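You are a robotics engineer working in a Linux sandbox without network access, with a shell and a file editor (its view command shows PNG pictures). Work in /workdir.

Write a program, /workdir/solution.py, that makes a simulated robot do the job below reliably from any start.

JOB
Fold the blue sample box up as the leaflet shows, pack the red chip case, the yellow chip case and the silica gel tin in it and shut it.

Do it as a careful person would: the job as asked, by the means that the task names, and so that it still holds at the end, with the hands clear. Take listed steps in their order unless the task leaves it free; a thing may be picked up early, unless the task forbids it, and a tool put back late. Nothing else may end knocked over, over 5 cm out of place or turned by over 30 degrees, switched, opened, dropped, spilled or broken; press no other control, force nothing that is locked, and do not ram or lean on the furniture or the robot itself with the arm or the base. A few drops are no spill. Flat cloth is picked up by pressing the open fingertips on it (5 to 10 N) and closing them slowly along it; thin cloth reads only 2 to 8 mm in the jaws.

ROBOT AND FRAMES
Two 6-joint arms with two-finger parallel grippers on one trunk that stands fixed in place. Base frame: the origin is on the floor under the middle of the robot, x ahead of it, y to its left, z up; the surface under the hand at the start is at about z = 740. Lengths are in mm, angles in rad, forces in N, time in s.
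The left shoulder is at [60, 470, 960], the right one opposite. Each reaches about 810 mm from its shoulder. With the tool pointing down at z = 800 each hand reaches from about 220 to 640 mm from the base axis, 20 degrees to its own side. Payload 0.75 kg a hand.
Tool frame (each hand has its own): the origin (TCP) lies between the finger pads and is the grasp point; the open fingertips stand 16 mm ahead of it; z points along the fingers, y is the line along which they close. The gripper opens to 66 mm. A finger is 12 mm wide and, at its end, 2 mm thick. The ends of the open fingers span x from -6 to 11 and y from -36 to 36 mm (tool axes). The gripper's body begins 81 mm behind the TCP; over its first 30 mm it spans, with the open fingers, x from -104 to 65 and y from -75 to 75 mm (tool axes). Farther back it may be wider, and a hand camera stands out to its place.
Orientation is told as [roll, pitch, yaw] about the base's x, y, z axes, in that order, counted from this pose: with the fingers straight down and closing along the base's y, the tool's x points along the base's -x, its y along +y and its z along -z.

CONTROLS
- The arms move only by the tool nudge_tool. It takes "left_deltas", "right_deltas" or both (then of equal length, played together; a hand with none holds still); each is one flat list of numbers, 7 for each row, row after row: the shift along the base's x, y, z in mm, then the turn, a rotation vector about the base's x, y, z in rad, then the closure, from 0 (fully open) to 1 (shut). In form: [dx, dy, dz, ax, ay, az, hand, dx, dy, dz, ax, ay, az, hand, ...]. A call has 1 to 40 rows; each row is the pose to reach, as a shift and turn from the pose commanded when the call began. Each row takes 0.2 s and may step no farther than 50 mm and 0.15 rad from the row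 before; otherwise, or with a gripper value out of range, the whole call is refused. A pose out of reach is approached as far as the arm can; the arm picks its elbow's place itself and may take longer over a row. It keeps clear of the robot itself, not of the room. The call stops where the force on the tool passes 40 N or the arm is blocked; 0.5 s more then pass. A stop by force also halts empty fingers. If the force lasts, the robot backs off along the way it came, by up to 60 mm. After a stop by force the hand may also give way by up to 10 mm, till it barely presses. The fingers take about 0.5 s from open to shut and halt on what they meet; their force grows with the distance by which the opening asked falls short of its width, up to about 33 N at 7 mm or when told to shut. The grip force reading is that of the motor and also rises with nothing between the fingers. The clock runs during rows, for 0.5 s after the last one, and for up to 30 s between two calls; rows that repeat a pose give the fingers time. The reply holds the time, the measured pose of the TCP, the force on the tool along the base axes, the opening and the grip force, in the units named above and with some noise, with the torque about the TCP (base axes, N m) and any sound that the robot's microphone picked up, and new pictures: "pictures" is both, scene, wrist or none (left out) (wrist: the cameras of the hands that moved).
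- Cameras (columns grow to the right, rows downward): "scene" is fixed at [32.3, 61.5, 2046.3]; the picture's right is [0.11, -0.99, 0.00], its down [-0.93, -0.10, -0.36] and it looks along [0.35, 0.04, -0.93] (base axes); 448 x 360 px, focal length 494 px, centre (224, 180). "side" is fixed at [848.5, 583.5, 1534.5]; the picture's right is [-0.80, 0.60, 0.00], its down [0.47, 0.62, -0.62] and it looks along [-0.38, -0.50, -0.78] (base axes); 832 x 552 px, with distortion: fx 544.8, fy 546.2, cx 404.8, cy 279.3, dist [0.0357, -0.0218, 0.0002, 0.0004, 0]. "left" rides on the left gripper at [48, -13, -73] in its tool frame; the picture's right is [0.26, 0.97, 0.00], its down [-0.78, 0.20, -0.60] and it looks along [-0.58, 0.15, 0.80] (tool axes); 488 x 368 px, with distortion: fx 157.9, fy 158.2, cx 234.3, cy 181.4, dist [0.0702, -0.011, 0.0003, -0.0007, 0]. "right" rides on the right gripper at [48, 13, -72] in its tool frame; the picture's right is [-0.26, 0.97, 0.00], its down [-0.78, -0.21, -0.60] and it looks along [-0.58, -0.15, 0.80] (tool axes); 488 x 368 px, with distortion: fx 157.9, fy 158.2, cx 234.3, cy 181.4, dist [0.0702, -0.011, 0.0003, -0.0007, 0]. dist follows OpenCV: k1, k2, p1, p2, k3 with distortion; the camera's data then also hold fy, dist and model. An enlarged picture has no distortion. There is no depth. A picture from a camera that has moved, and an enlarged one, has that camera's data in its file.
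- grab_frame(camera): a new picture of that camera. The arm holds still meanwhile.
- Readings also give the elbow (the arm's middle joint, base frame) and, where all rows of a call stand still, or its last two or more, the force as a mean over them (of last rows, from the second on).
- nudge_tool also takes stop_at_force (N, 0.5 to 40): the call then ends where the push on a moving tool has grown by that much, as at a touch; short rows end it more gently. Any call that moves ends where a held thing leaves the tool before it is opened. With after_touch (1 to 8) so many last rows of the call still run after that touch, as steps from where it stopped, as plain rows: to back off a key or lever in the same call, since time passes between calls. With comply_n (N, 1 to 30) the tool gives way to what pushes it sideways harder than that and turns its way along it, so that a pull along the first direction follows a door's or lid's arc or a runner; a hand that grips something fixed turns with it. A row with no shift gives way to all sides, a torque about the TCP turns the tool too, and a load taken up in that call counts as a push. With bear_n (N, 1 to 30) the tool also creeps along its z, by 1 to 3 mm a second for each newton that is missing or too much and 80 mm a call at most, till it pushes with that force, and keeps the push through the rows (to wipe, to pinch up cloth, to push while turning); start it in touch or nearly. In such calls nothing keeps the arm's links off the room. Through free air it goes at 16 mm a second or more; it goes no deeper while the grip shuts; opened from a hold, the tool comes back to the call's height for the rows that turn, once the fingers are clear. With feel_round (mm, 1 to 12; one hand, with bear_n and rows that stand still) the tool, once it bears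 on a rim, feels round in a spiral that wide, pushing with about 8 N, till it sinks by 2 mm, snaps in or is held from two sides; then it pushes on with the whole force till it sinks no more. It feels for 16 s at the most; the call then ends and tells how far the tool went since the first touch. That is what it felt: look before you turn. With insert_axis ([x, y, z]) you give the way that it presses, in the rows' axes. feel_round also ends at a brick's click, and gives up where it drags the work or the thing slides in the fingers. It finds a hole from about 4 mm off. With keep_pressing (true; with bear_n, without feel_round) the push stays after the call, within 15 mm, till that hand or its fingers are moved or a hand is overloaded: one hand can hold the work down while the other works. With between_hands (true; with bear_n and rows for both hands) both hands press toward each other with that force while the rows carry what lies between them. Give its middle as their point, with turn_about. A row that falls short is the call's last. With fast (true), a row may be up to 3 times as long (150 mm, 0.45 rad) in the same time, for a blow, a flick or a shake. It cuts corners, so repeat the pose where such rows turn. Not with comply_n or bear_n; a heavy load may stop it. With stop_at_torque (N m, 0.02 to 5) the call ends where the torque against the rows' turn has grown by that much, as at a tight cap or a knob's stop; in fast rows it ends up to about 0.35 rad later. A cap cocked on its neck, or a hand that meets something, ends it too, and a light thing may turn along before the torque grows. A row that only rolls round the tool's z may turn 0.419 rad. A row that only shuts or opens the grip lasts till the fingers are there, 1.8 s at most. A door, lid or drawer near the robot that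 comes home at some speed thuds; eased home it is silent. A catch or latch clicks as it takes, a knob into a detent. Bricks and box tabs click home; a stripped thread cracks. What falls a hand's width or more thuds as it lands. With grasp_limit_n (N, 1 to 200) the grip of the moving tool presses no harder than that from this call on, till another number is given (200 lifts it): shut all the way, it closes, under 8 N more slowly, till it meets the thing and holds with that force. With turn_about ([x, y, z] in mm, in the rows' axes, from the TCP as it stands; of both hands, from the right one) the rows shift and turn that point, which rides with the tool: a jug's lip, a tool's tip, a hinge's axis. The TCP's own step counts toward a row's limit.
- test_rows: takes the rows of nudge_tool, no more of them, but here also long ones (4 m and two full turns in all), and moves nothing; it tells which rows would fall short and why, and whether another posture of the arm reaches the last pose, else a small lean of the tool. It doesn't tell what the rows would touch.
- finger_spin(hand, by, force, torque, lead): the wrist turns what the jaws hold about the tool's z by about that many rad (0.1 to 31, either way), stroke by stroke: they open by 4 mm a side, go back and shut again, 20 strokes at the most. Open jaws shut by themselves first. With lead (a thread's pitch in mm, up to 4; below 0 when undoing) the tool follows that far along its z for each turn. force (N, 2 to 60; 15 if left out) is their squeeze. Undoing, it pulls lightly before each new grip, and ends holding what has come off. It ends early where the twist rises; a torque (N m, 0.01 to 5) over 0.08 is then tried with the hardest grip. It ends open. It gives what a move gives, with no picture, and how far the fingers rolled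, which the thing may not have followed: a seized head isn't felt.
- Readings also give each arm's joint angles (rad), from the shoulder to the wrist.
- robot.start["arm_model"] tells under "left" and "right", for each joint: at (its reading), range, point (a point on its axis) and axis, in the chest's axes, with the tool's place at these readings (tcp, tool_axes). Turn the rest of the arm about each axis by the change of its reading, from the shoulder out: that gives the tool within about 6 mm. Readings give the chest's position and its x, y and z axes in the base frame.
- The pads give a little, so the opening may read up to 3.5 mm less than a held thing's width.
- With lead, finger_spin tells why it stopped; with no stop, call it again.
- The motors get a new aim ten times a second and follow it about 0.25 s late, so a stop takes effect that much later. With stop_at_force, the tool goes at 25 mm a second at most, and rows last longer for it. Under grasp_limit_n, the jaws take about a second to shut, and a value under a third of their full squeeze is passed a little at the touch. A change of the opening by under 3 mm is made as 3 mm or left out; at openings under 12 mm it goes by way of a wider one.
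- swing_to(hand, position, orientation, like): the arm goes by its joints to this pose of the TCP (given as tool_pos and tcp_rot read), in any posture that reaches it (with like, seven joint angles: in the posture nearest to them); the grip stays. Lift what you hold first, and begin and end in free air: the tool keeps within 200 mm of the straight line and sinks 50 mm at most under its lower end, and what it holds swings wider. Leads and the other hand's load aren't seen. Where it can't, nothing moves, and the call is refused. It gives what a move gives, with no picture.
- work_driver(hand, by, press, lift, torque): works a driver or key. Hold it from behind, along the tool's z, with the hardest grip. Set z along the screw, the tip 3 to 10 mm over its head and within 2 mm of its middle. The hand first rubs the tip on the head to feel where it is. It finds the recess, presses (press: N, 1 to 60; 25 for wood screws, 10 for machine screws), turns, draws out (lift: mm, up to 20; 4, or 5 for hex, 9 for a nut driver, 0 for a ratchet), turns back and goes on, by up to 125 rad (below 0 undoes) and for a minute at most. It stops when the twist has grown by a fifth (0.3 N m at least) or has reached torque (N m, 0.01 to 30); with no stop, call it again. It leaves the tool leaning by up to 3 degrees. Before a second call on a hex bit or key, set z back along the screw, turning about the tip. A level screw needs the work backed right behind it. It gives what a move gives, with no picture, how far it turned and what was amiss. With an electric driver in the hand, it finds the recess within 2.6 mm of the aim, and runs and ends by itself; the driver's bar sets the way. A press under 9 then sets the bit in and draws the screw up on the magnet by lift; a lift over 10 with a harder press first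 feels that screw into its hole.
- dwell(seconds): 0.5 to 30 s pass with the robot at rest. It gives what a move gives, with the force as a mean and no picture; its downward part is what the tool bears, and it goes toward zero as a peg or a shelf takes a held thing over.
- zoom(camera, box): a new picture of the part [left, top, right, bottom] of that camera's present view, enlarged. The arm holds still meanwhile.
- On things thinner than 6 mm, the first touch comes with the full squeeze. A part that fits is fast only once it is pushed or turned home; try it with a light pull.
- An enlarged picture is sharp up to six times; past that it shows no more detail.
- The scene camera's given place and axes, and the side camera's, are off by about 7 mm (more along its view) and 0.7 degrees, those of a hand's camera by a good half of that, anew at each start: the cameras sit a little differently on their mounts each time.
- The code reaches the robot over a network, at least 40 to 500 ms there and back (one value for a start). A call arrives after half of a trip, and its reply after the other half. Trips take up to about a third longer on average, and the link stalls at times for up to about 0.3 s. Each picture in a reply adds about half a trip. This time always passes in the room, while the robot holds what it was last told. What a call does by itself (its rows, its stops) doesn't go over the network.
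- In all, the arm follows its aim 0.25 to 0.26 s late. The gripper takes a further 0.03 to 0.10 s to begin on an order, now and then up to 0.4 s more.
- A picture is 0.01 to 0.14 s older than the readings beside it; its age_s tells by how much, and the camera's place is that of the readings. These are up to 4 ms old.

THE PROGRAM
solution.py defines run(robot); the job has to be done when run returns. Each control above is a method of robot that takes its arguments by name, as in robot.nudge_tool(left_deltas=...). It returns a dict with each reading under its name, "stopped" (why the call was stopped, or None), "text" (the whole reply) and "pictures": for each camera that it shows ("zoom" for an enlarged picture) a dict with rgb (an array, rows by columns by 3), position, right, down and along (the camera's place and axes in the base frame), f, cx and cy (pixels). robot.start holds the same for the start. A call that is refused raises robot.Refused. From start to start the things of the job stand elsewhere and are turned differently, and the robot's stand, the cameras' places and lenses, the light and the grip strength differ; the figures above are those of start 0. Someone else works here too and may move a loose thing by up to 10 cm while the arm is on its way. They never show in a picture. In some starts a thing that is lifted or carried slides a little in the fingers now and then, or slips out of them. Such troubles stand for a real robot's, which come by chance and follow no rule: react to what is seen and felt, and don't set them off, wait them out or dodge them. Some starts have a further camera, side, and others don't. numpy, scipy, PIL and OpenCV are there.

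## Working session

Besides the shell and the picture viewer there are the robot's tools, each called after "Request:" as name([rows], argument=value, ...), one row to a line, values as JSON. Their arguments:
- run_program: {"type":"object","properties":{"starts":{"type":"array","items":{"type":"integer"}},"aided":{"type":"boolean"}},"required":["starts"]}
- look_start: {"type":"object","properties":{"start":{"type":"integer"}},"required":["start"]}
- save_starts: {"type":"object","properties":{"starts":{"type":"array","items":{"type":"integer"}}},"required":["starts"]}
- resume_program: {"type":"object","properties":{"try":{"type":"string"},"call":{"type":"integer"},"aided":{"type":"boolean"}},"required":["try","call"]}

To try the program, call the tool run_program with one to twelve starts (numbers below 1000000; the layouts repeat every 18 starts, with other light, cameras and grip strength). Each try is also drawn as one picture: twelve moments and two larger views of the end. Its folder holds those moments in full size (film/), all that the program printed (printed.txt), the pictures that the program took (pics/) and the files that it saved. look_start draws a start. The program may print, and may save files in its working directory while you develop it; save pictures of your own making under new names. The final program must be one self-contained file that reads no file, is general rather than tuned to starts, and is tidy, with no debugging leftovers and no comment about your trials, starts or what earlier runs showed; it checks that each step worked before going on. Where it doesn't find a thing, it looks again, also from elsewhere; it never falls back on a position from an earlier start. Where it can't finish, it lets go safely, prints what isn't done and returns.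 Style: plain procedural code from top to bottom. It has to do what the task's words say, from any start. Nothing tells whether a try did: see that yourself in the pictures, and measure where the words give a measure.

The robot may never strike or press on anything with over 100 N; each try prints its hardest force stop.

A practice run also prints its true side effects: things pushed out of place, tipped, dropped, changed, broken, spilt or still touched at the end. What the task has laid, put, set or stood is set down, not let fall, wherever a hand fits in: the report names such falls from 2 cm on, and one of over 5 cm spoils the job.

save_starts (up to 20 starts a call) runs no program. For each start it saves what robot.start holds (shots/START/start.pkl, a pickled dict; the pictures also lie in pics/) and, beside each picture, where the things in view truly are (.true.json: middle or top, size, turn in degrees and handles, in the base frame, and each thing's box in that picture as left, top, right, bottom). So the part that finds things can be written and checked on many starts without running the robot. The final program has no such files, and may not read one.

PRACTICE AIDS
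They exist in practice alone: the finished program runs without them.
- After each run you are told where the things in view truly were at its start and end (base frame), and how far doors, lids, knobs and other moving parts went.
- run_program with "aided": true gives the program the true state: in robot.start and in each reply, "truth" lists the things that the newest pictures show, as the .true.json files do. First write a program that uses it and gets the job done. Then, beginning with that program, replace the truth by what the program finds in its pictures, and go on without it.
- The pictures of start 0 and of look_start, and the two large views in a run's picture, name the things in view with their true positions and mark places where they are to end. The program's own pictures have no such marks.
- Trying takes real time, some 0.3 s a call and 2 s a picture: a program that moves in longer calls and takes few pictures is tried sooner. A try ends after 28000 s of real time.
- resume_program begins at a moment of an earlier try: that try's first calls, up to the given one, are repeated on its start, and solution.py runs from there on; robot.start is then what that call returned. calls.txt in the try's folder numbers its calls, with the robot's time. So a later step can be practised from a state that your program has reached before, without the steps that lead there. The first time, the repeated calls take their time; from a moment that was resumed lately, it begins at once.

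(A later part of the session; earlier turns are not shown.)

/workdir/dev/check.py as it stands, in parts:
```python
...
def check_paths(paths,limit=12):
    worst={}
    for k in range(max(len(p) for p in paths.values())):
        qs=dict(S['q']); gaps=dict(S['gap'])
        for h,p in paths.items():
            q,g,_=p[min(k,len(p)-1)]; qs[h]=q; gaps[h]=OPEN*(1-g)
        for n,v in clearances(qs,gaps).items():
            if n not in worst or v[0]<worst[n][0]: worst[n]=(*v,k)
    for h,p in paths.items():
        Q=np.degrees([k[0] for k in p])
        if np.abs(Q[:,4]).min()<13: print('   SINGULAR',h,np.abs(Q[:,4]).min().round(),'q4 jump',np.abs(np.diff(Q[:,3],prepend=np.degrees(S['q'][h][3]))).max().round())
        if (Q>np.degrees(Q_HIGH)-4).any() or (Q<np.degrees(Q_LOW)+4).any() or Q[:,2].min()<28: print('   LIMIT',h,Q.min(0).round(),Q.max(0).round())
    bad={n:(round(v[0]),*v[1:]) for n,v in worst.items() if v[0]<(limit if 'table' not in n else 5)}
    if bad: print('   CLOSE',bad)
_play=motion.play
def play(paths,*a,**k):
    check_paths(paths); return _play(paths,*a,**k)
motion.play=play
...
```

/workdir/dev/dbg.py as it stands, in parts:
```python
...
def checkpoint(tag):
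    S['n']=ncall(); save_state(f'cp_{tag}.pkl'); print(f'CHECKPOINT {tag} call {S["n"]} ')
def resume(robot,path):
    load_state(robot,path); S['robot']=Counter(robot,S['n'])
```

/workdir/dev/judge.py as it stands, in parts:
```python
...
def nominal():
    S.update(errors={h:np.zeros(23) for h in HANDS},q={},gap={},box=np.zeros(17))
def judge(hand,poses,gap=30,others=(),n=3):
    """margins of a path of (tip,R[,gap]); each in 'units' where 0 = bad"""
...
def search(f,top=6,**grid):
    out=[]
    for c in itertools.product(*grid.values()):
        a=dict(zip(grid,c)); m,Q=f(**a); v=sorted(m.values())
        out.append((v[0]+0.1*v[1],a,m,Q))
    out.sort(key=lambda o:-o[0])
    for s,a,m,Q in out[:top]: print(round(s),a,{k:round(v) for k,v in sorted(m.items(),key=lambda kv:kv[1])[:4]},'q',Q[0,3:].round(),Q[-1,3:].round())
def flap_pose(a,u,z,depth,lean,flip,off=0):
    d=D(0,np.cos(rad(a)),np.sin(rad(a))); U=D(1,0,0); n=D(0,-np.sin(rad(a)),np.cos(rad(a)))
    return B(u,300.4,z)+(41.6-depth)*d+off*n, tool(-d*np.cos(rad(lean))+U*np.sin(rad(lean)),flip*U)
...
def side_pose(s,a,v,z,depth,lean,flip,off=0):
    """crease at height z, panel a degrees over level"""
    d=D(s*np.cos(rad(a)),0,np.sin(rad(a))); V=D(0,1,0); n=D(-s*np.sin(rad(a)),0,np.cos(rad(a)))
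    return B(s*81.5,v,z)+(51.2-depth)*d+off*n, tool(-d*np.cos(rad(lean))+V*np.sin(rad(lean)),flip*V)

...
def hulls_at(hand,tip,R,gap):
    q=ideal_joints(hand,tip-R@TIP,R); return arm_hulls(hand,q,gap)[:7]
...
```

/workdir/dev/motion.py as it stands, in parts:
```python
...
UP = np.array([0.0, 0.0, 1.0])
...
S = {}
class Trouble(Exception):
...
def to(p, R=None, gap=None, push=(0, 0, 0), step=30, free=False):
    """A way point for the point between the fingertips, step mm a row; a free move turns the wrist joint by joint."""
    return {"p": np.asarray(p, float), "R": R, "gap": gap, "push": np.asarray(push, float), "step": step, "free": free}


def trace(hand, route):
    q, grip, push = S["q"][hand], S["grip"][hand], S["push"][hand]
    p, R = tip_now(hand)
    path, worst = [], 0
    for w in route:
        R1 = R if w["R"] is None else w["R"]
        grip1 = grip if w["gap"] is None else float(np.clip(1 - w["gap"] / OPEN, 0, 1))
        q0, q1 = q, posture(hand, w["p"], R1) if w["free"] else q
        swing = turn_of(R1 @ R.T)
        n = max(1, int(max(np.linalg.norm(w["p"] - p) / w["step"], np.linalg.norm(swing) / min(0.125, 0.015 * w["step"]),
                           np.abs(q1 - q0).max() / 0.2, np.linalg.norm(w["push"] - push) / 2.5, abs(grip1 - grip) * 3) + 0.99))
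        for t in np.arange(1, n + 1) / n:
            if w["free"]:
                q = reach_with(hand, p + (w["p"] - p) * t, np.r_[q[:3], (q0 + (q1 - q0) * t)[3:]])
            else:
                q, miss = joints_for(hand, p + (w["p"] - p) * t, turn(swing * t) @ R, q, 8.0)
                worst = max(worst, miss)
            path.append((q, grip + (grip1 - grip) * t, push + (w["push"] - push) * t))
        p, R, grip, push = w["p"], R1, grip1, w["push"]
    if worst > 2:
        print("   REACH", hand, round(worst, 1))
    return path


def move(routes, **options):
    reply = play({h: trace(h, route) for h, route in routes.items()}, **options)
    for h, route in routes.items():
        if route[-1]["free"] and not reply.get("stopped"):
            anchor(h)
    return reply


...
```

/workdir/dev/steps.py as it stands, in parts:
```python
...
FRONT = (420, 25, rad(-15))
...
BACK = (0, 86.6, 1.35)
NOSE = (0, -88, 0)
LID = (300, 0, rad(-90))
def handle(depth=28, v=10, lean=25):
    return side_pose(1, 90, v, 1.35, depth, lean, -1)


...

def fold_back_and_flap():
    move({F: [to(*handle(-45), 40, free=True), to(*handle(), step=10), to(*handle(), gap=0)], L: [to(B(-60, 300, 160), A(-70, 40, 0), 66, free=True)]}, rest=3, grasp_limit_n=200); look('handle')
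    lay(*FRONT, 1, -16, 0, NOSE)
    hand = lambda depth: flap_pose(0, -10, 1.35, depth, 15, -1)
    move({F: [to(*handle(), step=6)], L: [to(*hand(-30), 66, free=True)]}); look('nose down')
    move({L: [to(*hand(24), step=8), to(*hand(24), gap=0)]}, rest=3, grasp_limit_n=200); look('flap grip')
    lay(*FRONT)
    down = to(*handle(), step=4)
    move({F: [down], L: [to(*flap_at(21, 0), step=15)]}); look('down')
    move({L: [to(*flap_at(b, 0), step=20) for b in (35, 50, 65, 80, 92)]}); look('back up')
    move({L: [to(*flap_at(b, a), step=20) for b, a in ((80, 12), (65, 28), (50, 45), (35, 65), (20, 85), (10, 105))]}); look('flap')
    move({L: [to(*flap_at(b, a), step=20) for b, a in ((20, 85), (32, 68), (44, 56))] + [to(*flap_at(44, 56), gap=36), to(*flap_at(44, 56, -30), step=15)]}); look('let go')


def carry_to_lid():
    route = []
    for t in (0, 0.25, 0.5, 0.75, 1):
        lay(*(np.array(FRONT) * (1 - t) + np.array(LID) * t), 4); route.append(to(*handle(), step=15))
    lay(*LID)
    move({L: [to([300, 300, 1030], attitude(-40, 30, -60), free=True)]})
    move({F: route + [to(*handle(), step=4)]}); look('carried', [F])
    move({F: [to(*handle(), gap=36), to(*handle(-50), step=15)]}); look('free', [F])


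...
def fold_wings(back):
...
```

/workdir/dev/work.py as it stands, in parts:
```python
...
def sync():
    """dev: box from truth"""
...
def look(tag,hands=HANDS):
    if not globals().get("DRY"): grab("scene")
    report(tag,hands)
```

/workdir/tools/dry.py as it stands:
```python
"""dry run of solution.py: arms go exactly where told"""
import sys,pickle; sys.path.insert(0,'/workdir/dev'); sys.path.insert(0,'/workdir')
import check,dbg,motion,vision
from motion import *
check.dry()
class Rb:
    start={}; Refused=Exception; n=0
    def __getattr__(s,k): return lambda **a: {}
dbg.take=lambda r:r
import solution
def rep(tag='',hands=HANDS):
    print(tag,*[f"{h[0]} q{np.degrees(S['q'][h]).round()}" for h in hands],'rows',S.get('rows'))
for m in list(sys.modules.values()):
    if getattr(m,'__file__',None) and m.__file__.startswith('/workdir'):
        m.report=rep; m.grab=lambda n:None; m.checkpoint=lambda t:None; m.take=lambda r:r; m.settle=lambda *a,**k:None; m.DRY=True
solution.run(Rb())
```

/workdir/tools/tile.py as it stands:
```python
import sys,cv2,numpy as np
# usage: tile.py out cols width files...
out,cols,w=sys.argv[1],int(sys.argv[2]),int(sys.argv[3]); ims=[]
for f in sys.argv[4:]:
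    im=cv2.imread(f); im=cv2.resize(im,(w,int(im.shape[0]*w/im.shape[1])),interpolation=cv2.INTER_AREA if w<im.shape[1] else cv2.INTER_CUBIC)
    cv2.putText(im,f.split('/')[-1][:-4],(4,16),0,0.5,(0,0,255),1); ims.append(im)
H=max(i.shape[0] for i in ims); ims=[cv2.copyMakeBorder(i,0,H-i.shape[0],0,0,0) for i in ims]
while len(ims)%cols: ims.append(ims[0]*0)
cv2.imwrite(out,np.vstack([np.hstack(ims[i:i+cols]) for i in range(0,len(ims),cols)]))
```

```bash
cd /workdir; head -16 runs/041_start0/printed.txt | cut -c1-230; python tools/tile.py view/a.png 3 420 runs/041_start0/film/0[3-8]*.png
```

```text
ridge t=350 | r [-3,-82,53] e[-3,0,1] 0d F[-1,-1,23] g58.6 | [419,18,742]-16.0 fwall=90 iwall=97 lbear=76 lside=90 rside=90 wtop=82
ear 1 1 to 170 t=371 | l [63,33,30] e[-1,1,-1] 1d F[-2,1,-1] g0.0 | [413,7,744]-16.0 pitch-2 roll-0 bwall=-2 fwall=90 iwall=85 lbear=76 lside=90 rbear=168 rside=90 wtop=95
  free t=376 | [413,6,743]-16.0 pitch-1 roll-0 fwall=90 iwall=85 lbear=76 lside=90 rbear=91 rside=90 wtop=95
CHECKPOINT tray call 146 
handle t=385 | l [-59,300,158] e[1,0,-2] 0d F[2,-1,-1] g65.9 | r [82,9,27] e[0,-1,3] 0d F[-2,-3,0] g1.9 | [414,5,742]-16.0 fwall=90 iwall=85 lbear=76 lside=90 rbear=91 rside=90 wtop=95
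nose down t=389 | l [-10,372,0] e[0,0,-1] 0d F[0,1,-1] g65.9 | r [81,9,24] e[-1,-1,0] 0d F[1,-1,-2] g1.9 | [420,22,764]-16.0 pitch-14 roll-1 bwall=-2 fwall=90 iwall=85 lbear=76 lside=90 rbear=91 rside=90 wtop=94
flap grip t=394 | l [-11,318,1] e[-1,0,0] 0d F[-2,-1,1] g1.9 | r [81,10,25] e[0,-1,0] 0d F[0,1,-2] g1.9 | [420,22,766]-16.0 pitch-14 roll1 bwall=2 fwall=90 iwall=85 lbear=76 lid=2 rbear=91 rside=90 wtop=94
down t=397 | l [-11,320,0] e[-1,2,-2] 0d F[1,2,-1] g1.9 | r [82,25,54] e[0,1,4] 1d F[1,0,0] g1.9 | [422,26,744]-15.0 pitch-0 roll1 bwall=11 fwall=90 iwall=85 lbear=76 lid=11 lflap=-2 rbear=91 rside=90 wtop=94
back up t=402 | l [-7,310,-12] e[3,-8,-13] 2d F[-2,-7,-4] g1.9 | r [83,126,73] e[2,14,-5] 2d F[-1,7,4] g1.9 | [424,31,756]-13.0 pitch-8 roll2 bwall=21 fwall=89 iwall=92 lbear=79 lid=78 lflap=-12 rbear=91 rside=91 wtop=87
flap t=407 | l [-9,300,19] e[1,4,1] 0d F[-4,3,0] g1.9 | r [88,16,46] e[6,1,9] 1d F[1,0,1] g1.9 | [428,24,749]-15.0 pitch-4 roll1 bwall=-12 fwall=89 iwall=92 lbear=77 lid=20 lflap=102 rbear=91 rside=91 wtop=87
let go t=412 | l [-11,339,58] e[-1,-1,-3] 1d F[1,-2,-1] g35.9 | r [86,53,77] e[4,5,6] 1d F[0,1,2] g1.9 | [426,25,747]-15.0 pitch-3 roll-0 bwall=-2 fwall=89 iwall=92 lbear=76 lside=89 lid=32 lflap=49 rbear=91 rside=91 wtop=87
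CHECKPOINT flap call 160 
carried t=420 | r [81,11,27] e[0,1,3] 1d F[-2,0,3] g1.9 | [305,-3,743]-90.0 pitch-0 roll1 fwall=89 iwall=92 lbear=76 lside=89 lid=31 rbear=91 rside=91 wtop=87
free t=424 | r [82,7,101] e[1,-3,-2] 0d F[2,-1,-2] g35.9 | [305,-3,742]-90.0 fwall=89 iwall=92 lbear=76 lside=89 lid=30 rbear=91 rside=91 wtop=87
CHECKPOINT lid call 165 
beside t=432 | l [-145,225,16] e[-1,0,0] 1d F[0,0,-3] g50.8 | r [144,225,19] e[0,0,3] 1d F[0,0,1] g50.8 | [305,-3,742]-90.0 iwall=92 lbear=76 lside=89 lid=30 lflap=49 rbear=91 rside=91 wtop=87
```

View /workdir/view/a.png

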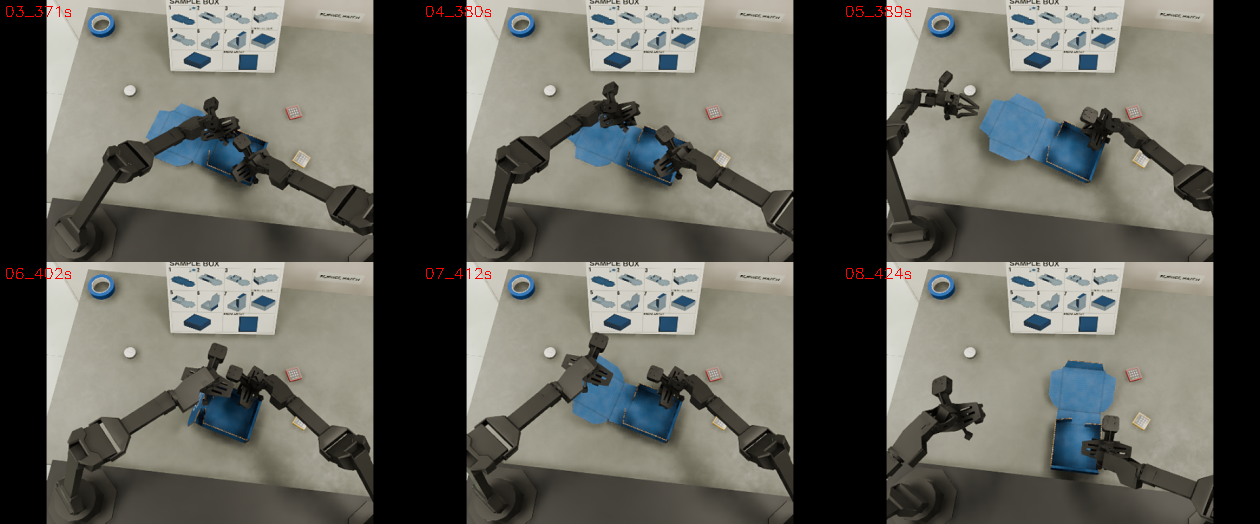

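```bash
cd /workdir
python - <<'E'
s=open('dev/steps.py').read()
a=s.index('def fold_back_and_flap():'); b=s.index('def carry_to_lid')
s=s[:a]+'''def tip_back():
    """Breaks the back crease against the table."""
    here = S["box"][:3].copy()
    grip = lambda depth: side_pose(-1, 90, 40, 1.35, depth, 25, 1)
    move({F: [to(B(120, -200, 150), A(110, 25, 0), 40, free=True)], L: [to(*grip(-45), 40, free=True)]})
    move({L: [to(*grip(28), step=10), to(*grip(28), gap=0)]}, rest=3, grasp_limit_n=200); look('grip', [L])
    for pitches in ((0, 15, 30), (45, 60), (75, 95)):
        route = []
        for pitch in pitches:
            lay(*FRONT, 0, pitch, 0, BACK); route.append(to(*grip(28), step=8))
        move({L: route}); look(f'pitch {pitch}', [L])
    route = []
    for pitch in (75, 55, 35, 15, 0):
        lay(*FRONT, 1, pitch, 0, BACK); route.append(to(*grip(28), step=12))
    move({L: route + [to(*grip(28), gap=36), to(*grip(-45), step=12)]}); look('down', [L])


def fold_flap():
    back = np.degrees(S["box"][2 + PART["back"]] + 0.8 * S["box"][2 + PART["lid"]]) or 44
    grip = handle(-45), handle()
    here = S["box"][:3].copy()
    def at(b, a, depth=24):
        lay(*here, 0, -b, 0, BACK)
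        return flap_pose(a, -10, 1.35, depth, 15, -1)
    move({L: [to(B(-130, 250, 260), free=False)]})
    move({F: [to(*grip[0], 40, free=True)], L: [to(*at(back, 0, -35), 66, free=True)]})
    move({F: [to(*grip[1], step=10), to(*grip[1], gap=0)], L: [to(*at(back, 0), step=10), to(*at(back, 0), gap=0)]}, rest=3, grasp_limit_n=200); look('grips')
    move({L: [to(*at(b, a), step=20) for b, a in ((38, 25), (32, 50), (26, 75), (20, 105))]}); look('flap')
    move({L: [to(*at(b, a), step=20) for b, a in ((28, 85), (36, 68), (back, 56))] + [to(*at(back, 56), gap=36), to(*at(back, 56, -30), step=15)]}); look('let go')


'''+s[b:]
open('dev/steps.py','w').write(s)
E
cat > solution.py <<'E'
import sys,pickle,time; sys.path.insert(0,'/workdir/dev')
from steps import *
def run(robot):
    resume(robot,'/workdir/runs/041_start0/cp_tray.pkl')
    sync()
    tip_back(); sync(); checkpoint('back')
    fold_flap(); checkpoint('flap')
    carry_to_lid(); sync(); checkpoint('lid')
    fold_wings(np.degrees(S["box"][2 + PART["back"]] + 0.6 * S["box"][2 + PART["lid"]]) or 44); checkpoint('wings')
E
python tools/dry.py | grep -v rows
```

```text
   LIMIT left [-15.   8.  76. -13.  90. -57.] [ 41.  70.  93.  80.  96. -56.]
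   CLOSE {'l-table': (-58, 'rail', 20)}
   LIMIT left [-15.  69.  77.  80.  92. -62.] [ -9.  70.  84.  85.  95. -57.]
   CLOSE {'l-table': (-74, 'rail', 8)}
   CLOSE {'l-table': (-46, 'rail', 0)}
   CLOSE {'l-table': (-39, 'rail', 15), 'r-table': (-39, 'rail', 16)}
   CLOSE {'l-table': (-49, 'rail', 8), 'r-table': (-49, 'rail', 8)}
   REACH left 2.8
   REACH right 2.8
   CLOSE {'l-table': (-31, 'rail', 0), 'r-table': (-31, 'rail', 0)}
   REACH left 2.1
   REACH left 2.1
   REACH right 2.0
```

```bash
cd /workdir; python - <<'E'
s=open('dev/steps.py').read()
s=s.replace('''np.degrees(S["box"][2 + PART["back"]] + 0.8 * S["box"][2 + PART["lid"]]) or 44''','lid_slope(0.8)')
s+='''

def lid_slope(share):
    return 44 if globals().get("DRY") else np.degrees(S["box"][2 + PART["back"]] + share * S["box"][2 + PART["lid"]])
'''
open('dev/steps.py','w').write(s)
s=open('solution.py').read()
s=s.replace('''np.degrees(S["box"][2 + PART["back"]] + 0.6 * S["box"][2 + PART["lid"]]) or 44''','lid_slope(0.6)')
open('solution.py','w').write(s)
s=open('dev/motion.py').read()
s=s.replace("if worst > 2:","if worst > 4:")
open('dev/motion.py','w').write(s)
E
python tools/dry.py | grep -v rows
```

```text
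(no output)
```

Request:
resume_program(try="041_start0", call=146, aided=true)

```text
start 0: the program ran to its end; ended at 466 s after 39 calls; force stops 4, the hardest at 70 N; side effects: none; picture: runs/042_start0/film.png
truly, at the start (base frame, mm): blue sample box middle [434.0, 20.0, 741.0], turned -3.0 degrees; red chip case middle [616.0, -199.0, 749.0], turned -67.0 degrees; blue sample box inside top [434.0, 22.0, 743.0], turned -3.0 degrees; yellow chip case middle [430.0, -234.0, 749.0], turned 151.0 degrees; silica gel tin middle [633.0, 447.0, 748.0], turned -105.0 degrees; blue sample box left front ear middle [322.0, -87.0, 741.0], turned to -0.0 degrees (shut 90.0, open 0.0); blue sample box left lid wing middle [347.0, 247.0, 741.0], turned to 0.0 degrees (shut 90.0, open 0.0); blue sample box wall top middle [428.0, -121.0, 741.0], turned to -0.0 degrees (shut 90.0, open 0.0); blue sample box inner wall middle [426.0, -149.0, 741.0], turned to -0.0 degrees (shut 90.0, open 0.0); blue sample box front wall middle [429.0, -92.0, 741.0], turned to -0.0 degrees (shut 90.0, open 0.0); blue sample box left back ear middle [332.0, 137.0, 741.0], turned to 0.0 degrees (shut 90.0, open 0.0); blue sample box lid middle [443.0, 239.0, 741.0], turned to 0.0 degrees (shut 90.0, open 0.0); blue sample box back wall middle [439.0, 132.0, 741.0], turned to -0.0 degrees (shut 90.0, open 0.0); blue sample box left side middle [327.0, 25.0, 741.0], turned to -0.0 degrees (shut 90.0, open 0.0); blue sample box lid flap middle [448.0, 342.0, 741.0], turned to 0.0 degrees (shut 90.0, open 0.0); blue sample box right lid wing middle [540.0, 238.0, 741.0], turned to 0.0 degrees (shut 90.0, open 0.0)
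truly, at the end (base frame, mm): blue sample box middle [341.0, -58.0, 741.0], turned -41.0 degrees; red chip case middle [616.0, -199.0, 749.0], turned -67.0 degrees; blue sample box inside top [342.0, -57.0, 743.0], turned -41.0 degrees; yellow chip case middle [430.0, -234.0, 749.0], turned 151.0 degrees; silica gel tin middle [633.0, 447.0, 748.0], turned -105.0 degrees; blue sample box lid middle [484.0, 109.0, 743.0], turned to -1.7 degrees (shut 90.0, open 0.0); blue sample box right side middle [403.0, -111.0, 767.0], turned to 89.4 degrees (shut 90.0, open 0.0); blue sample box left lid wing middle [412.0, 174.0, 743.0], turned to 0.2 degrees (shut 90.0, open 0.0); blue sample box right back ear middle [436.0, -29.0, 767.0], turned to 90.0 degrees (shut 90.0, open 0.0); blue sample box lid flap middle [550.0, 186.0, 742.0], turned to 0.3 degrees (shut 90.0, open 0.0); blue sample box right lid wing middle [559.0, 48.0, 743.0], turned to 0.4 degrees (shut 90.0, open 0.0); blue sample box back wall middle [414.0, 27.0, 742.0], turned to 1.5 degrees (shut 90.0, open 0.0); blue sample box left back ear middle [359.0, 46.0, 767.0], turned to 76.0 degrees (shut 90.0, open 0.0); blue sample box wall top middle [287.0, -121.0, 792.0], turned to 91.5 degrees (shut 90.0, open 0.0); blue sample box inner wall middle [289.0, -118.0, 767.0], turned to 87.7 degrees (shut 90.0, open 0.0); blue sample box front wall middle [284.0, -124.0, 767.0], turned to 89.5 degrees (shut 90.0, open 0.0)
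truly, parts that move: blue sample box left front ear turns from 90 (shut) to 0 (open) degrees: -0 at the start, -0 to 90 on the way, 89.6 at the end; blue sample box left lid wing turns from 90 (shut) to 0 (open) degrees: 0 at the start, 0 to 0.2 on the way, 0.2 at the end; blue sample box wall top turns from 90 (shut) to 0 (open) degrees: -0 at the start, -0 to 95.1 on the way, 91.5 at the end; blue sample box inner wall turns from 90 (shut) to 0 (open) degrees: -0 at the start, -0 to 97 on the way, 87.7 at the end; blue sample box front wall turns from 90 (shut) to 0 (open) degrees: -0 at the start, -0 to 90.5 on the way, 89.5 at the end; blue sample box left back ear turns from 90 (shut) to 0 (open) degrees: 0 at the start, 0 to 79.1 on the way, 76 at the end; blue sample box lid turns from 90 (shut) to 0 (open) degrees: 0 at the start, -1.7 to 12.7 on the way, -1.7 at the end; blue sample box back wall turns from 90 (shut) to 0 (open) degrees: -0 at the start, -2.5 to 17.2 on the way, 1.5 at the end
[423,29,741]-14.0 fwall=90 iwall=88 lbear=76 lfear=90 lside=90 rbear=90 rside=90 wtop=92
flap t=422 | l [-10,295,15] e[0,-1,-3] 0d F[1,0,0] g0.0 | r [79,32,86] e[-2,10,36] 1d F[2,2,-3] g38.9 | [423,29,741]-14.0 fwall=90 iwall=88 lfear=90 rbear=90 rside=90 wtop=92
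let go t=428 | l [-10,338,56] e[0,-2,-4] 0d F[1,0,-2] g35.9 | r [79,7,64] e[-3,-3,39] 1d F[2,3,-1] g38.9 | [423,29,741]-14.0 fwall=90 iwall=88 lfear=90 lside=90 rbear=90 rside=90 wtop=92
CHECKPOINT flap call 167 
   ANCHOR left [-0.  2. -5.] [0. 0. 0.]
carried t=438 | r [78,12,35] e[-3,2,10] 1d F[-2,1,5] g0.0 | [348,-35,742]-45.0 fwall=89 iwall=88 lbear=76 lfear=90 lside=90 lid=-2 rbear=90 rside=89 wtop=92
free t=441 | r [84,8,106] e[3,-2,4] 0d F[2,-1,-1] g35.6 | [342,-58,741]-40.0 fwall=89 iwall=88 lbear=76 lfear=90 lside=90 lid=-2 rbear=90 rside=89 wtop=92
CHECKPOINT lid call 173 
   CLOSE {'l-table': (-38, 'rail', 15), 'r-table': (-38, 'rail', 16)}
STOPPED stopped in row 27 (left hand): the force on the tool passed its limit at 40 N (the readings are from after the stop); the commanded pose is now the measured one
beside t=448 | l [-154,227,54] e[-11,2,39] 1d F[-1,2,3] g51.0 | r [161,226,65] e[17,1,49] 1d F[-1,5,-4] g50.5 | [342,-58,741]-40.0 fwall=89 iwall=88 lbear=76 lid=-2 rbear=90 rside=89 wtop=92
   CLOSE {'l-table': (-48, 'rail', 12), 'r-table': (-48, 'rail', 13)}
STOPPED stopped in row 7 (left hand): the force on the tool passed its limit at 40 N (the readings are from after the stop); the commanded pose is now the measured one
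wing grips t=450 | l [-147,245,56] e[-50,20,50] 4d F[2,2,2] g51.0 | r [142,231,55] e[45,6,49] 2d F[0,3,3] g50.5 | [342,-58,741]-41.0 fwall=89 iwall=88 lbear=76 lid=-2 rbear=90 rside=89 wtop=92
flat t=455 | l [-89,224,16] e[-1,-1,-4] 0d F[-3,-2,0] g0.0 | r [90,221,15] e[2,-4,-5] 1d F[0,0,0] g0.0 | [342,-58,741]-41.0 fwall=89 iwall=88 lbear=76 lid=-2 rbear=90 rside=89 wtop=92
wings (98, 60) t=458 | l [-73,224,24] e[1,-1,2] 1d F[-3,-3,1] g0.0 | r [90,222,16] e[3,-3,-4] 1d F[0,0,0] g0.0 | [342,-58,741]-41.0 fwall=89 iwall=88 lbear=76 lid=-2 rbear=90 rside=89 wtop=92
wings (60, 98) t=461 | l [-89,225,16] e[-1,0,-4] 1d F[1,2,-1] g0.0 | r [74,221,19] e[0,-4,-4] 1d F[2,-2,0] g0.0 | [342,-58,741]-41.0 fwall=89 iwall=88 lbear=76 lid=-2 rbear=90 rside=89 wtop=92
let go t=465 | l [-114,223,59] e[0,-2,-5] 1d F[2,3,-2] g36.2 | r [114,223,59] e[1,-2,-5] 1d F[-1,2,0] g35.9 | [341,-58,741]-41.0 fwall=90 iwall=88 lbear=76 lid=-2 rbear=90 rside=89 wtop=92
CHECKPOINT wings call 185
```

```bash
cd /workdir; head -12 runs/042_start0/printed.txt | cut -c1-200; python tools/tile.py view/a.png 3 420 runs/042_start0/film/0[1-6]*.png
```

```text
grip t=389 | l [-83,40,26] e[-1,0,1] 0d F[-2,3,1] g1.9 | [412,7,742]-16.0 fwall=90 iwall=85 lbear=76 lfear=90 lside=90 rbear=91 rside=90 wtop=95
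pitch 30 t=393 | l [-82,33,26] e[-1,-7,2] 1d F[0,-1,0] g1.9 | [422,32,782]-14.0 pitch22 roll-0 bwall=13 fwall=89 iwall=86 lbear=77 lfear=90 lside=89 lid=9 rbear=90 rside=90 wtop=94
pitch 60 t=396 | l [-81,34,22] e[0,-6,-2] 1d F[1,-2,-1] g1.9 | [428,56,794]-16.0 pitch27 roll-0 bwall=16 fwall=89 iwall=87 lbear=78 lfear=90 lside=89 lid=13 rbear=90 rside=90 wtop=92
pitch 95 t=398 | l [-82,37,23] e[0,-3,-2] 1d F[-4,-3,0] g1.9 | [437,91,779]-17.0 pitch22 roll-0 bwall=17 fwall=89 iwall=88 lbear=79 lfear=90 lside=89 lid=5 rbear=90 rside=90 wtop=92
down t=406 | l [-82,40,95] e[-1,0,-2] 0d F[4,-4,0] g35.9 | [423,29,741]-14.0 fwall=90 iwall=88 lbear=76 lfear=90 lside=90 rbear=90 rside=90 wtop=92
CHECKPOINT back call 159 
   LIMIT left [-19.   6.  77. -14.  89. -57.] [ 39.  70.  96.  78.  96. -57.]
   CLOSE {'l-table': (-62, 'rail', 20)}
STOPPED stopped in row 22 (left hand): the force on the tool passed its limit at 70 N (the readings are from after the stop); the commanded pose is now the measured one
   LIMIT left [-16.  62.  79.  72.  92. -62.] [-12.  68.  86.  83.  97. -52.]
   CLOSE {'l-table': (-71, 'rail', 9)}
STOPPED stopped in row 6 (left hand): the force on the tool passed its limit at 43 N (the readings are from after the stop); the commanded pose is now the measured one
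```

View /workdir/view/a.png

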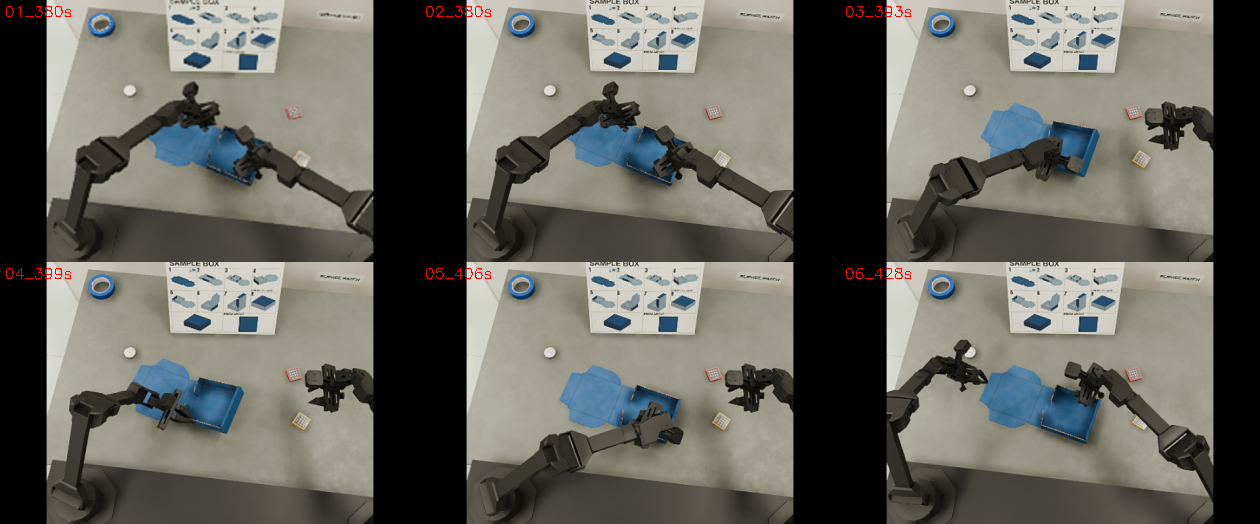

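```bash
cd /workdir
python - <<'E'
s=open('dev/check.py').read()
s=s.replace("    if bad: print('   CLOSE',bad)\n","    if bad: print('   CLOSE',bad)\n    return min(v[0] for n,v in worst.items())\n")
s=s.replace("    check_paths(paths); return _play(paths,*a,**k)","    if check_paths(paths)<=0: raise Trouble('would collide')\n    return _play(paths,*a,**k)")
open('dev/check.py','w').write(s)
s=open('dev/steps.py').read()
a=s.index('def tip_back():'); b=s.index('def carry_to_lid')
s=s[:a]+'''def fold_back_and_flap():
    def at(b, a, depth=24, off=0):
        lay(*FRONT, 0, -b, 0, BACK)
        return flap_pose(a, -10, 1.35, depth, 15, -1, off)
    move({F: [to(*handle(-45), 40, free=True), to(*handle(), step=10), to(*handle(), gap=0)], L: [to(B(-60, 300, 160), A(-70, 40, 0), 66, free=True)]}, rest=3, grasp_limit_n=200); look('handle')
    lay(*FRONT, 1, -17, 0, NOSE)
    under = lambda depth: flap_pose(-15, -10, 1.35, depth, 15, -1, 8)
    move({F: [to(*handle(), step=6)], L: [to(*under(-30), 66, free=True)]}); look('nose down')
    move({L: [to(*under(60), step=12)]})
    lay(*FRONT)
    move({F: [to(*handle(), step=4), to(*handle(), push=-14 * UP)]}); look('down')
    move({L: [to(*at(b, -18, 60, 26), step=20) for b in (35, 50, 65, 80, 93)]}); look('back up')
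    move({L: [to(*at(88, -8, 40, 26), step=10), to(*at(85, 0, 24, 26), step=10), to(*at(85, 0), gap=0)]}, rest=3, grasp_limit_n=200); look('flap grip')
    move({L: [to(*at(b, a), step=20) for b, a in ((75, 15), (62, 32), (50, 50), (35, 75), (22, 105))]}); look('flap')
    move({L: [to(*at(b, a), step=20) for b, a in ((28, 85), (36, 68), (44, 56))] + [to(*at(44, 56), gap=36), to(*at(44, 56, -30), step=15)]}); look('let go')


'''+s[b:]
open('dev/steps.py','w').write(s)
s=open('solution.py').read()
s=s.replace("    tip_back(); sync(); checkpoint('back')\n    fold_flap();","    fold_back_and_flap();")
open('solution.py','w').write(s)
E
python tools/dry.py | grep -v rows
```

```text
(no output)
```

Request:
resume_program(try="041_start0", call=146, aided=true)

```text
start 0: the program crashed; ended at 428 s after 22 calls; force stops 0; side effects: none; picture: runs/043_start0/film.png
truly, at the start (base frame, mm): blue sample box middle [434.0, 20.0, 741.0], turned -3.0 degrees; red chip case middle [616.0, -199.0, 749.0], turned -67.0 degrees; blue sample box inside top [434.0, 22.0, 743.0], turned -3.0 degrees; yellow chip case middle [430.0, -234.0, 749.0], turned 151.0 degrees; silica gel tin middle [633.0, 447.0, 748.0], turned -105.0 degrees; blue sample box left front ear middle [322.0, -87.0, 741.0], turned to -0.0 degrees (shut 90.0, open 0.0); blue sample box left lid wing middle [347.0, 247.0, 741.0], turned to 0.0 degrees (shut 90.0, open 0.0); blue sample box wall top middle [428.0, -121.0, 741.0], turned to -0.0 degrees (shut 90.0, open 0.0); blue sample box inner wall middle [426.0, -149.0, 741.0], turned to -0.0 degrees (shut 90.0, open 0.0); blue sample box front wall middle [429.0, -92.0, 741.0], turned to -0.0 degrees (shut 90.0, open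 0.0); blue sample box left back ear middle [332.0, 137.0, 741.0], turned to 0.0 degrees (shut 90.0, open 0.0); blue sample box lid middle [443.0, 239.0, 741.0], turned to 0.0 degrees (shut 90.0, open 0.0); blue sample box back wall middle [439.0, 132.0, 741.0], turned to -0.0 degrees (shut 90.0, open 0.0); blue sample box left side middle [327.0, 25.0, 741.0], turned to -0.0 degrees (shut 90.0, open 0.0); blue sample box lid flap middle [448.0, 342.0, 741.0], turned to 0.0 degrees (shut 90.0, open 0.0); blue sample box right lid wing middle [540.0, 238.0, 741.0], turned to 0.0 degrees (shut 90.0, open 0.0)
truly, at the end (base frame, mm): blue sample box middle [303.0, -4.0, 742.0], turned -90.0 degrees; red chip case middle [616.0, -199.0, 749.0], turned -67.0 degrees; blue sample box inside top [304.0, -4.0, 743.0], turned -90.0 degrees; yellow chip case middle [430.0, -234.0, 749.0], turned 151.0 degrees; silica gel tin middle [633.0, 447.0, 748.0], turned -105.0 degrees; blue sample box right side middle [303.0, -85.0, 767.0], turned to 89.9 degrees (shut 90.0, open 0.0); blue sample box right back ear middle [386.0, -57.0, 767.0], turned to 90.7 degrees (shut 90.0, open 0.0); blue sample box wall top middle [219.0, -4.0, 792.0], turned to 94.0 degrees (shut 90.0, open 0.0); blue sample box inner wall middle [223.0, -4.0, 767.0], turned to 85.2 degrees (shut 90.0, open 0.0); blue sample box front wall middle [216.0, -4.0, 767.0], turned to 89.5 degrees (shut 90.0, open 0.0); blue sample box back wall middle [415.0, -4.0, 742.0], turned to -0.1 degrees (shut 90.0, open 0.0); blue sample box left back ear middle [392.0, 50.0, 767.0], turned to 76.4 degrees (shut 90.0, open 0.0); blue sample box left side middle [303.0, 78.0, 767.0], turned to 89.6 degrees (shut 90.0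, open 0.0); blue sample box right lid wing middle [510.0, -101.0, 790.0], turned to 0.4 degrees (shut 90.0, open 0.0); blue sample box lid middle [508.0, -4.0, 788.0], turned to 34.4 degrees (shut 90.0, open 0.0); blue sample box left lid wing middle [510.0, 93.0, 790.0], turned to 0.2 degrees (shut 90.0, open 0.0)
truly, parts that move: blue sample box left front ear turns from 90 (shut) to 0 (open) degrees: -0 at the start, -0 to -0 on the way, -0 at the end; blue sample box left lid wing turns from 90 (shut) to 0 (open) degrees: 0 at the start, 0 to 0.2 on the way, 0.2 at the end; blue sample box wall top turns from 90 (shut) to 0 (open) degrees: -0 at the start, -0 to 95.1 on the way, 94 at the end; blue sample box inner wall turns from 90 (shut) to 0 (open) degrees: -0 at the start, -0 to 85.2 on the way, 85.2 at the end; blue sample box front wall turns from 90 (shut) to 0 (open) degrees: -0 at the start, -0 to 89.5 on the way, 89.5 at the end; blue sample box left back ear turns from 90 (shut) to 0 (open) degrees: 0 at the start, 0 to 76.8 on the way, 76.4 at the end; blue sample box lid turns from 90 (shut) to 0 (open) degrees: 0 at the start, -0.9 to 97.5 on the way, 34.4 at the end; blue sample box back wall turns from 90 (shut) to 0 (open) degrees: -0 at the start, -2 to 12.7 on the way, -0.1 at the end
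24] e[-1,1,1] 0d F[0,1,-2] g65.9 | r [80,10,25] e[-1,0,0] 1d F[5,9,11] g1.9 | [420,27,742]-15.0 pitch-0 roll1 bwall=13 fwall=90 iwall=85 lbear=77 lid=20 rbear=91 rside=90 wtop=94
back up t=402 | l [-10,290,29] e[0,-1,-2] 0d F[0,-1,0] g65.9 | r [80,114,76] e[-2,0,0] 1d F[1,12,-3] g1.9 | [420,26,741]-15.0 bwall=12 fwall=90 iwall=85 lbear=77 lside=90 lid=98 rbear=91 rside=90 wtop=94
flap grip t=406 | l [-10,317,1] e[0,-1,-1] 1d F[-1,-1,0] g0.0 | r [80,103,79] e[-2,0,0] 1d F[1,12,-1] g1.9 | [420,26,741]-15.0 fwall=90 iwall=85 lbear=76 lside=90 lid=41 rbear=91 rside=90 wtop=94
flap t=411 | l [-11,296,18] e[-1,0,0] 0d F[-2,1,-2] g0.0 | r [80,24,52] e[-2,0,0] 1d F[0,7,10] g1.9 | [420,26,741]-15.0 fwall=90 iwall=85 lbear=76 lid=34 rbear=91 rside=90 wtop=94
let go t=415 | l [-11,340,59] e[-1,0,-2] 1d F[3,-1,1] g35.9 | r [80,48,71] e[-2,0,0] 1d F[2,8,6] g1.9 | [420,26,741]-15.0 fwall=90 iwall=85 lbear=76 lside=90 lid=34 rbear=91 rside=90 wtop=94
CHECKPOINT flap call 162 
carried t=425 | r [82,9,26] e[1,-1,1] 0d F[0,1,1] g1.9 | [303,-4,742]-90.0 fwall=90 iwall=85 lbear=76 lside=90 lid=34 rbear=91 rside=90 wtop=94
free t=428 | r [81,8,101] e[0,-2,-2] 0d F[-1,0,-2] g36.5 | [303,-4,742]-90.0 fwall=90 iwall=85 lbear=76 lside=90 lid=34 rbear=91 rside=90 wtop=94
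CHECKPOINT lid call 168 
   CLOSE {'l-table': (-1, 'rail', 15), 'r-table': (-1, 'rail', 18)}
Traceback (most recent call last):
  File "solution.py", line 8, in run
    fold_wings(lid_slope(0.6)); checkpoint('wings')
    ~~~~~~~~~~^^^^^^^^^^^^^^^^
  File "/workdir/dev/steps.py", line 175, in fold_wings
    move({h: [to(wing_at(s, back, 0, x, 12, -45)[0] + 60 * UP, wing_at(s, back, 0, x, 12, -45)[1], 50, free=True), to(*wing_at(s, back, 0, x, 12, -25), step=20)] for h, s in hands}); look('beside')
    ~~~~^^^^^^^^^^^^^^^^^^^^^^^^^^^^^^^^^^^^^^^^^^^^^^^^^^^^^^^^^^^^^^^^^^^^^^^^^^^^^^^^^^^^^^^^^^^^^^^^^^^^^^^^^^^^^^^^^^^^^^^^^^^^^^^^^^^^^^^^^^^^^^^^^^^^^^^^^^^^^^^^^^^^^^^^^^^^^
  File "/workdir/dev/motion.py", line 276, in move
    reply = play({h: trace(h, route) for h, route in routes.items()}, **options)
  File "/workdir/dev/check.py", line 36, in play
    if check_paths(paths)<=0: raise Trouble('would collide')
                              ^^^^^^^^^^^^^^^^^^^^^^^^^^^^^^
motion.Trouble: would collide
```

```bash
cd /workdir
cat > /tmp/s3.py <<'E'
import sys; sys.path.insert(0,'/workdir/dev')
from steps import *
nominal()
for MID in ((360,-110,-30),(340,-100,-45),(320,-80,-55),(300,-50,-70),(290,0,-90)):
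  M=(MID[0],MID[1],rad(MID[2])); print('MID',MID); S['box'][:3]=M
  def f(lean,flip,v):
    lay(*FRONT); P=[side_pose(1,90,v,1.35,28,lean,flip)]
    for p in (0,30,60,80):
        lay(*M,0,p,0,BACK); P.append(side_pose(1,90,v,1.35,28,lean,flip))
    return judge(F,P,30)
  search(f,2,lean=(25,35,45),flip=(1,-1),v=(-20,10,40))
  lay(*M,0,80,0,BACK); H=hulls_at(F,*side_pose(1,90,10,1.35,28,35,-1),2)
  lay(*M)
  def f(heading,tilt,roll): return judge(L,[(B(0,115,4),A(heading,tilt,roll))],0,[('R',H,0)])
  search(f,2,heading=(-75,-60,-45,-30),tilt=(35,45),roll=(0,90,-90,180))
  def f(lean,flip,u):
    lay(*M,0,-40,0,BACK); P=[flap_pose(0,u,1.35,d,lean,flip) for d in(-30,24)]
    for b,a in ((35,25),(28,50),(20,75),(10,102),(40,55)):
        lay(*M,0,-b,0,BACK); P.append(flap_pose(a,u,1.35,24,lean,flip))
    return judge(L,P,30)
  search(f,1,lean=(0,15,30,45,60),flip=(1,-1),u=(-30,))
E
python /tmp/s3.py
```

```text
MID (360, -110, -30)
-66 {'lean': 45, 'flip': -1, 'v': -20} {'reach': -66, 'q5': -6, 'sh': -3, 'sing': 8} q [ 65.  28. -90.] [ -9. 125. -16.]
-66 {'lean': 45, 'flip': 1, 'v': -20} {'reach': -66, 'q5': -7, 'sh': -2, 'sing': 8} q [67. 28. 87.] [ -9. 125. 163.]
18 {'heading': -60, 'tilt': 45, 'roll': -90} {'R': 16, 'table': 20, 'sh': 34, 'sing': 36} q [ 71.  34. -15.] [ 71.  34. -15.]
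17 {'heading': -45, 'tilt': 45, 'roll': -90} {'sing': 15, 'table': 20, 'R': 24, 'sh': 41} q [ 87.  20. -19.] [ 87.  20. -19.]
63 {'lean': 15, 'flip': -1, 'u': -30} {'sh': 57, 'sing': 57, 'reach': 66, 'elbow': 85} q [ 56.  71. -29.] [-10.  60.  18.]
MID (340, -100, -45)
-53 {'lean': 45, 'flip': 1, 'v': -20} {'reach': -52, 'q5': -10, 'sing': -8, 'roll': -6} q [67. 28. 87.] [ -1. 127. 178.]
-53 {'lean': 45, 'flip': -1, 'v': -20} {'reach': -52, 'sing': -10, 'q5': -9, 'roll': -5} q [ 65.  28. -90.] [ -1. 126.  -2.]
26 {'heading': -45, 'tilt': 35, 'roll': 180} {'table': 23, 'sh': 33, 'R': 36, 'sing': 38} q [ 45.  35. 102.] [ 45.  35. 102.]
24 {'heading': -60, 'tilt': 35, 'roll': 180} {'R': 21, 'sh': 23, 'table': 23, 'reach': 39} q [42. 49. 92.] [42. 49. 92.]
27 {'lean': 30, 'flip': -1, 'u': -30} {'sing': 22, 'reach': 47, 'sh': 53, 'elbow': 81} q [ 60.  72. -34.] [-4. 37. -2.]
MID (320, -80, -55)
-54 {'lean': 45, 'flip': 1, 'v': -20} {'roll': -50, 'reach': -41, 'q5': -9, 'sh': -1} q [67. 28. 87.] [   6.  127. -170.]
-54 {'lean': 45, 'flip': -1, 'v': -20} {'roll': -50, 'reach': -41, 'q5': -8, 'sh': -2} q [ 65.  28. -90.] [  5. 126.  10.]
26 {'heading': -45, 'tilt': 35, 'roll': 180} {'table': 23, 'sh': 30, 'R': 34, 'sing': 49} q [45. 43. 93.] [45. 43. 93.]
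26 {'heading': -30, 'tilt': 35, 'roll': 180} {'table': 23, 'sing': 30, 'R': 34, 'sh': 38} q [ 46.  30. 104.] [ 46.  30. 104.]
13 {'lean': 30, 'flip': -1, 'u': -30} {'reach': 11, 'sing': 16, 'sh': 24, 'q5': 71} q [ 56.  86. -28.] [  6.  39. -20.]
MID (300, -50, -70)
-39 {'lean': 35, 'flip': -1, 'v': -20} {'reach': -37, 'q5': -18, 'sh': -6, 'sing': -1} q [ 36.  34. -61.] [ 19. 131.  28.]
-41 {'lean': 35, 'flip': -1, 'v': 10} {'reach': -40, 'q5': -13, 'sh': -12, 'sing': -1} q [ 31.  37. -54.] [ 18. 129.  26.]
26 {'heading': -30, 'tilt': 35, 'roll': 180} {'table': 23, 'R': 25, 'sh': 32, 'sing': 48} q [46. 42. 92.] [46. 42. 92.]
23 {'heading': -30, 'tilt': 45, 'roll': -90} {'table': 20, 'sh': 30, 'R': 30, 'sing': 48} q [ 64.  42. -16.] [ 64.  42. -16.]
9 {'lean': 60, 'flip': -1, 'u': -30} {'roll': 7, 'reach': 25, 'sh': 28, 'sing': 28} q [ 76.  70. -49.] [  90.   31. -116.]
MID (290, 0, -90)
-10 {'lean': 35, 'flip': -1, 'v': -20} {'reach': -9, 'sh': -6, 'stand': -5, 'q5': -2} q [ 36.  34. -61.] [ 32. 123.  49.]
-13 {'lean': 35, 'flip': -1, 'v': 10} {'sh': -11, 'reach': -11, 'q5': 2, 'sing': 4} q [ 31.  37. -54.] [ 31. 121.  47.]
23 {'heading': -30, 'tilt': 35, 'roll': 180} {'sh': 21, 'table': 23, 'R': 27, 'reach': 36} q [41. 59. 80.] [41. 59. 80.]
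17 {'heading': -30, 'tilt': 45, 'roll': -90} {'sh': 15, 'table': 20, 'R': 26, 'reach': 37} q [ 52.  62. -19.] [ 52.  62. -19.]
-47 {'lean': 60, 'flip': -1, 'u': -30} {'reach': -46, 'sh': -13, 'roll': 38, 'sing': 49} q [ 71.  91. -37.] [  69.   52. -103.]
```

```bash
cd /workdir; python - <<'E'
s=open('dev/steps.py').read()
a=s.index('def fold_back_and_flap():'); b=s.index('def carry_to_lid')
s=s[:a]+'''def fold_back():
    """Stands the tray up over its back wall, which stays on the table, and sets it down again."""
    grip = lambda depth=28: side_pose(-1, 90, 42, 1.35, depth, 25, 1)
    def pitched(p, z=0):
        lay(*FRONT, z, p, 0, BACK)
    move({F: [to(B(0, -170, 120), A(95, 45, 90), 0, free=True)], L: [to(*grip(-45), 40, free=True)]})
    move({L: [to(*grip(), step=10), to(*grip(), gap=0)]}, rest=3, grasp_limit_n=200); look('grip', [L])
    pitched(0); flat, R = to(*grip(), step=8), A(95, 45, 90)
    ahead = [to(B(-10, -130, 40), R, free=True), to(B(-10, -110, 10), step=15)]
    pitched(21, 5)
    move({L: [flat, to(*grip(), step=5)], F: ahead}); look('nose up')
    under = lambda p: B(-10, 86.6 - 152, -3 - 23 * np.tan(rad(max(62 - p, 0))))
    move({F: [to(under(21), step=10)]}); look('under')
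    for pitches in ((30, 40, 50), (60, 70, 80, 92)):
        routes = {L: [], F: []}
        for p in pitches:
            pitched(p); routes[L].append(to(*grip(), push=-5 * UP, step=15)); routes[F].append(to(under(p), step=20))
        move(routes); look(f'pitch {p}')
    routes = {L: [], F: []}
    for p in (80, 65, 50):
        pitched(p); routes[L].append(to(*grip(), step=15)); routes[F].append(to(under(p) + D(0, -1.5, -1) * (80 - p), step=40))
    move(routes)
    route = []
    for p in (35, 15, 0):
        pitched(p, 1); route.append(to(*grip(), step=15))
    move({F: [to(B(60, -170, 130), step=40)]})
    move({L: route + [to(*grip(), gap=36), to(*grip(-45), step=12)]}); look('down', [L])


def fold_flap():
    back = lid_slope(0.8)
    grip = handle(-45), handle()
    here = S["box"][:3].copy()
    def at(b, a, depth=24):
        lay(*here, 0, -b, 0, BACK)
        return flap_pose(a, -10, 1.35, depth, 15, -1)
    move({L: [to(B(-130, 250, 260), free=False)]})
    move({F: [to(*grip[0], 40, free=True)], L: [to(*at(back, 0, -35), 66, free=True)]})
    move({F: [to(*grip[1], step=10), to(*grip[1], gap=0)], L: [to(*at(back, 0), step=10), to(*at(back, 0), gap=0)]}, rest=3, grasp_limit_n=200); look('grips')
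    move({L: [to(*at(b, a), step=20) for b, a in ((38, 25), (32, 50), (26, 75), (20, 105))]}); look('flap')
    move({L: [to(*at(b, a), step=20) for b, a in ((28, 85), (36, 68), (back, 56))] + [to(*at(back, 56), gap=36), to(*at(back, 56, -30), step=15)]}); look('let go')


'''+s[b:]
open('dev/steps.py','w').write(s)
s=open('solution.py').read()
s=s.replace("    fold_back_and_flap();","    fold_back(); sync(); checkpoint('back')\n    fold_flap();")
open('solution.py','w').write(s)
E
python tools/dry.py | grep -v rows
```

```text
(no output)
```

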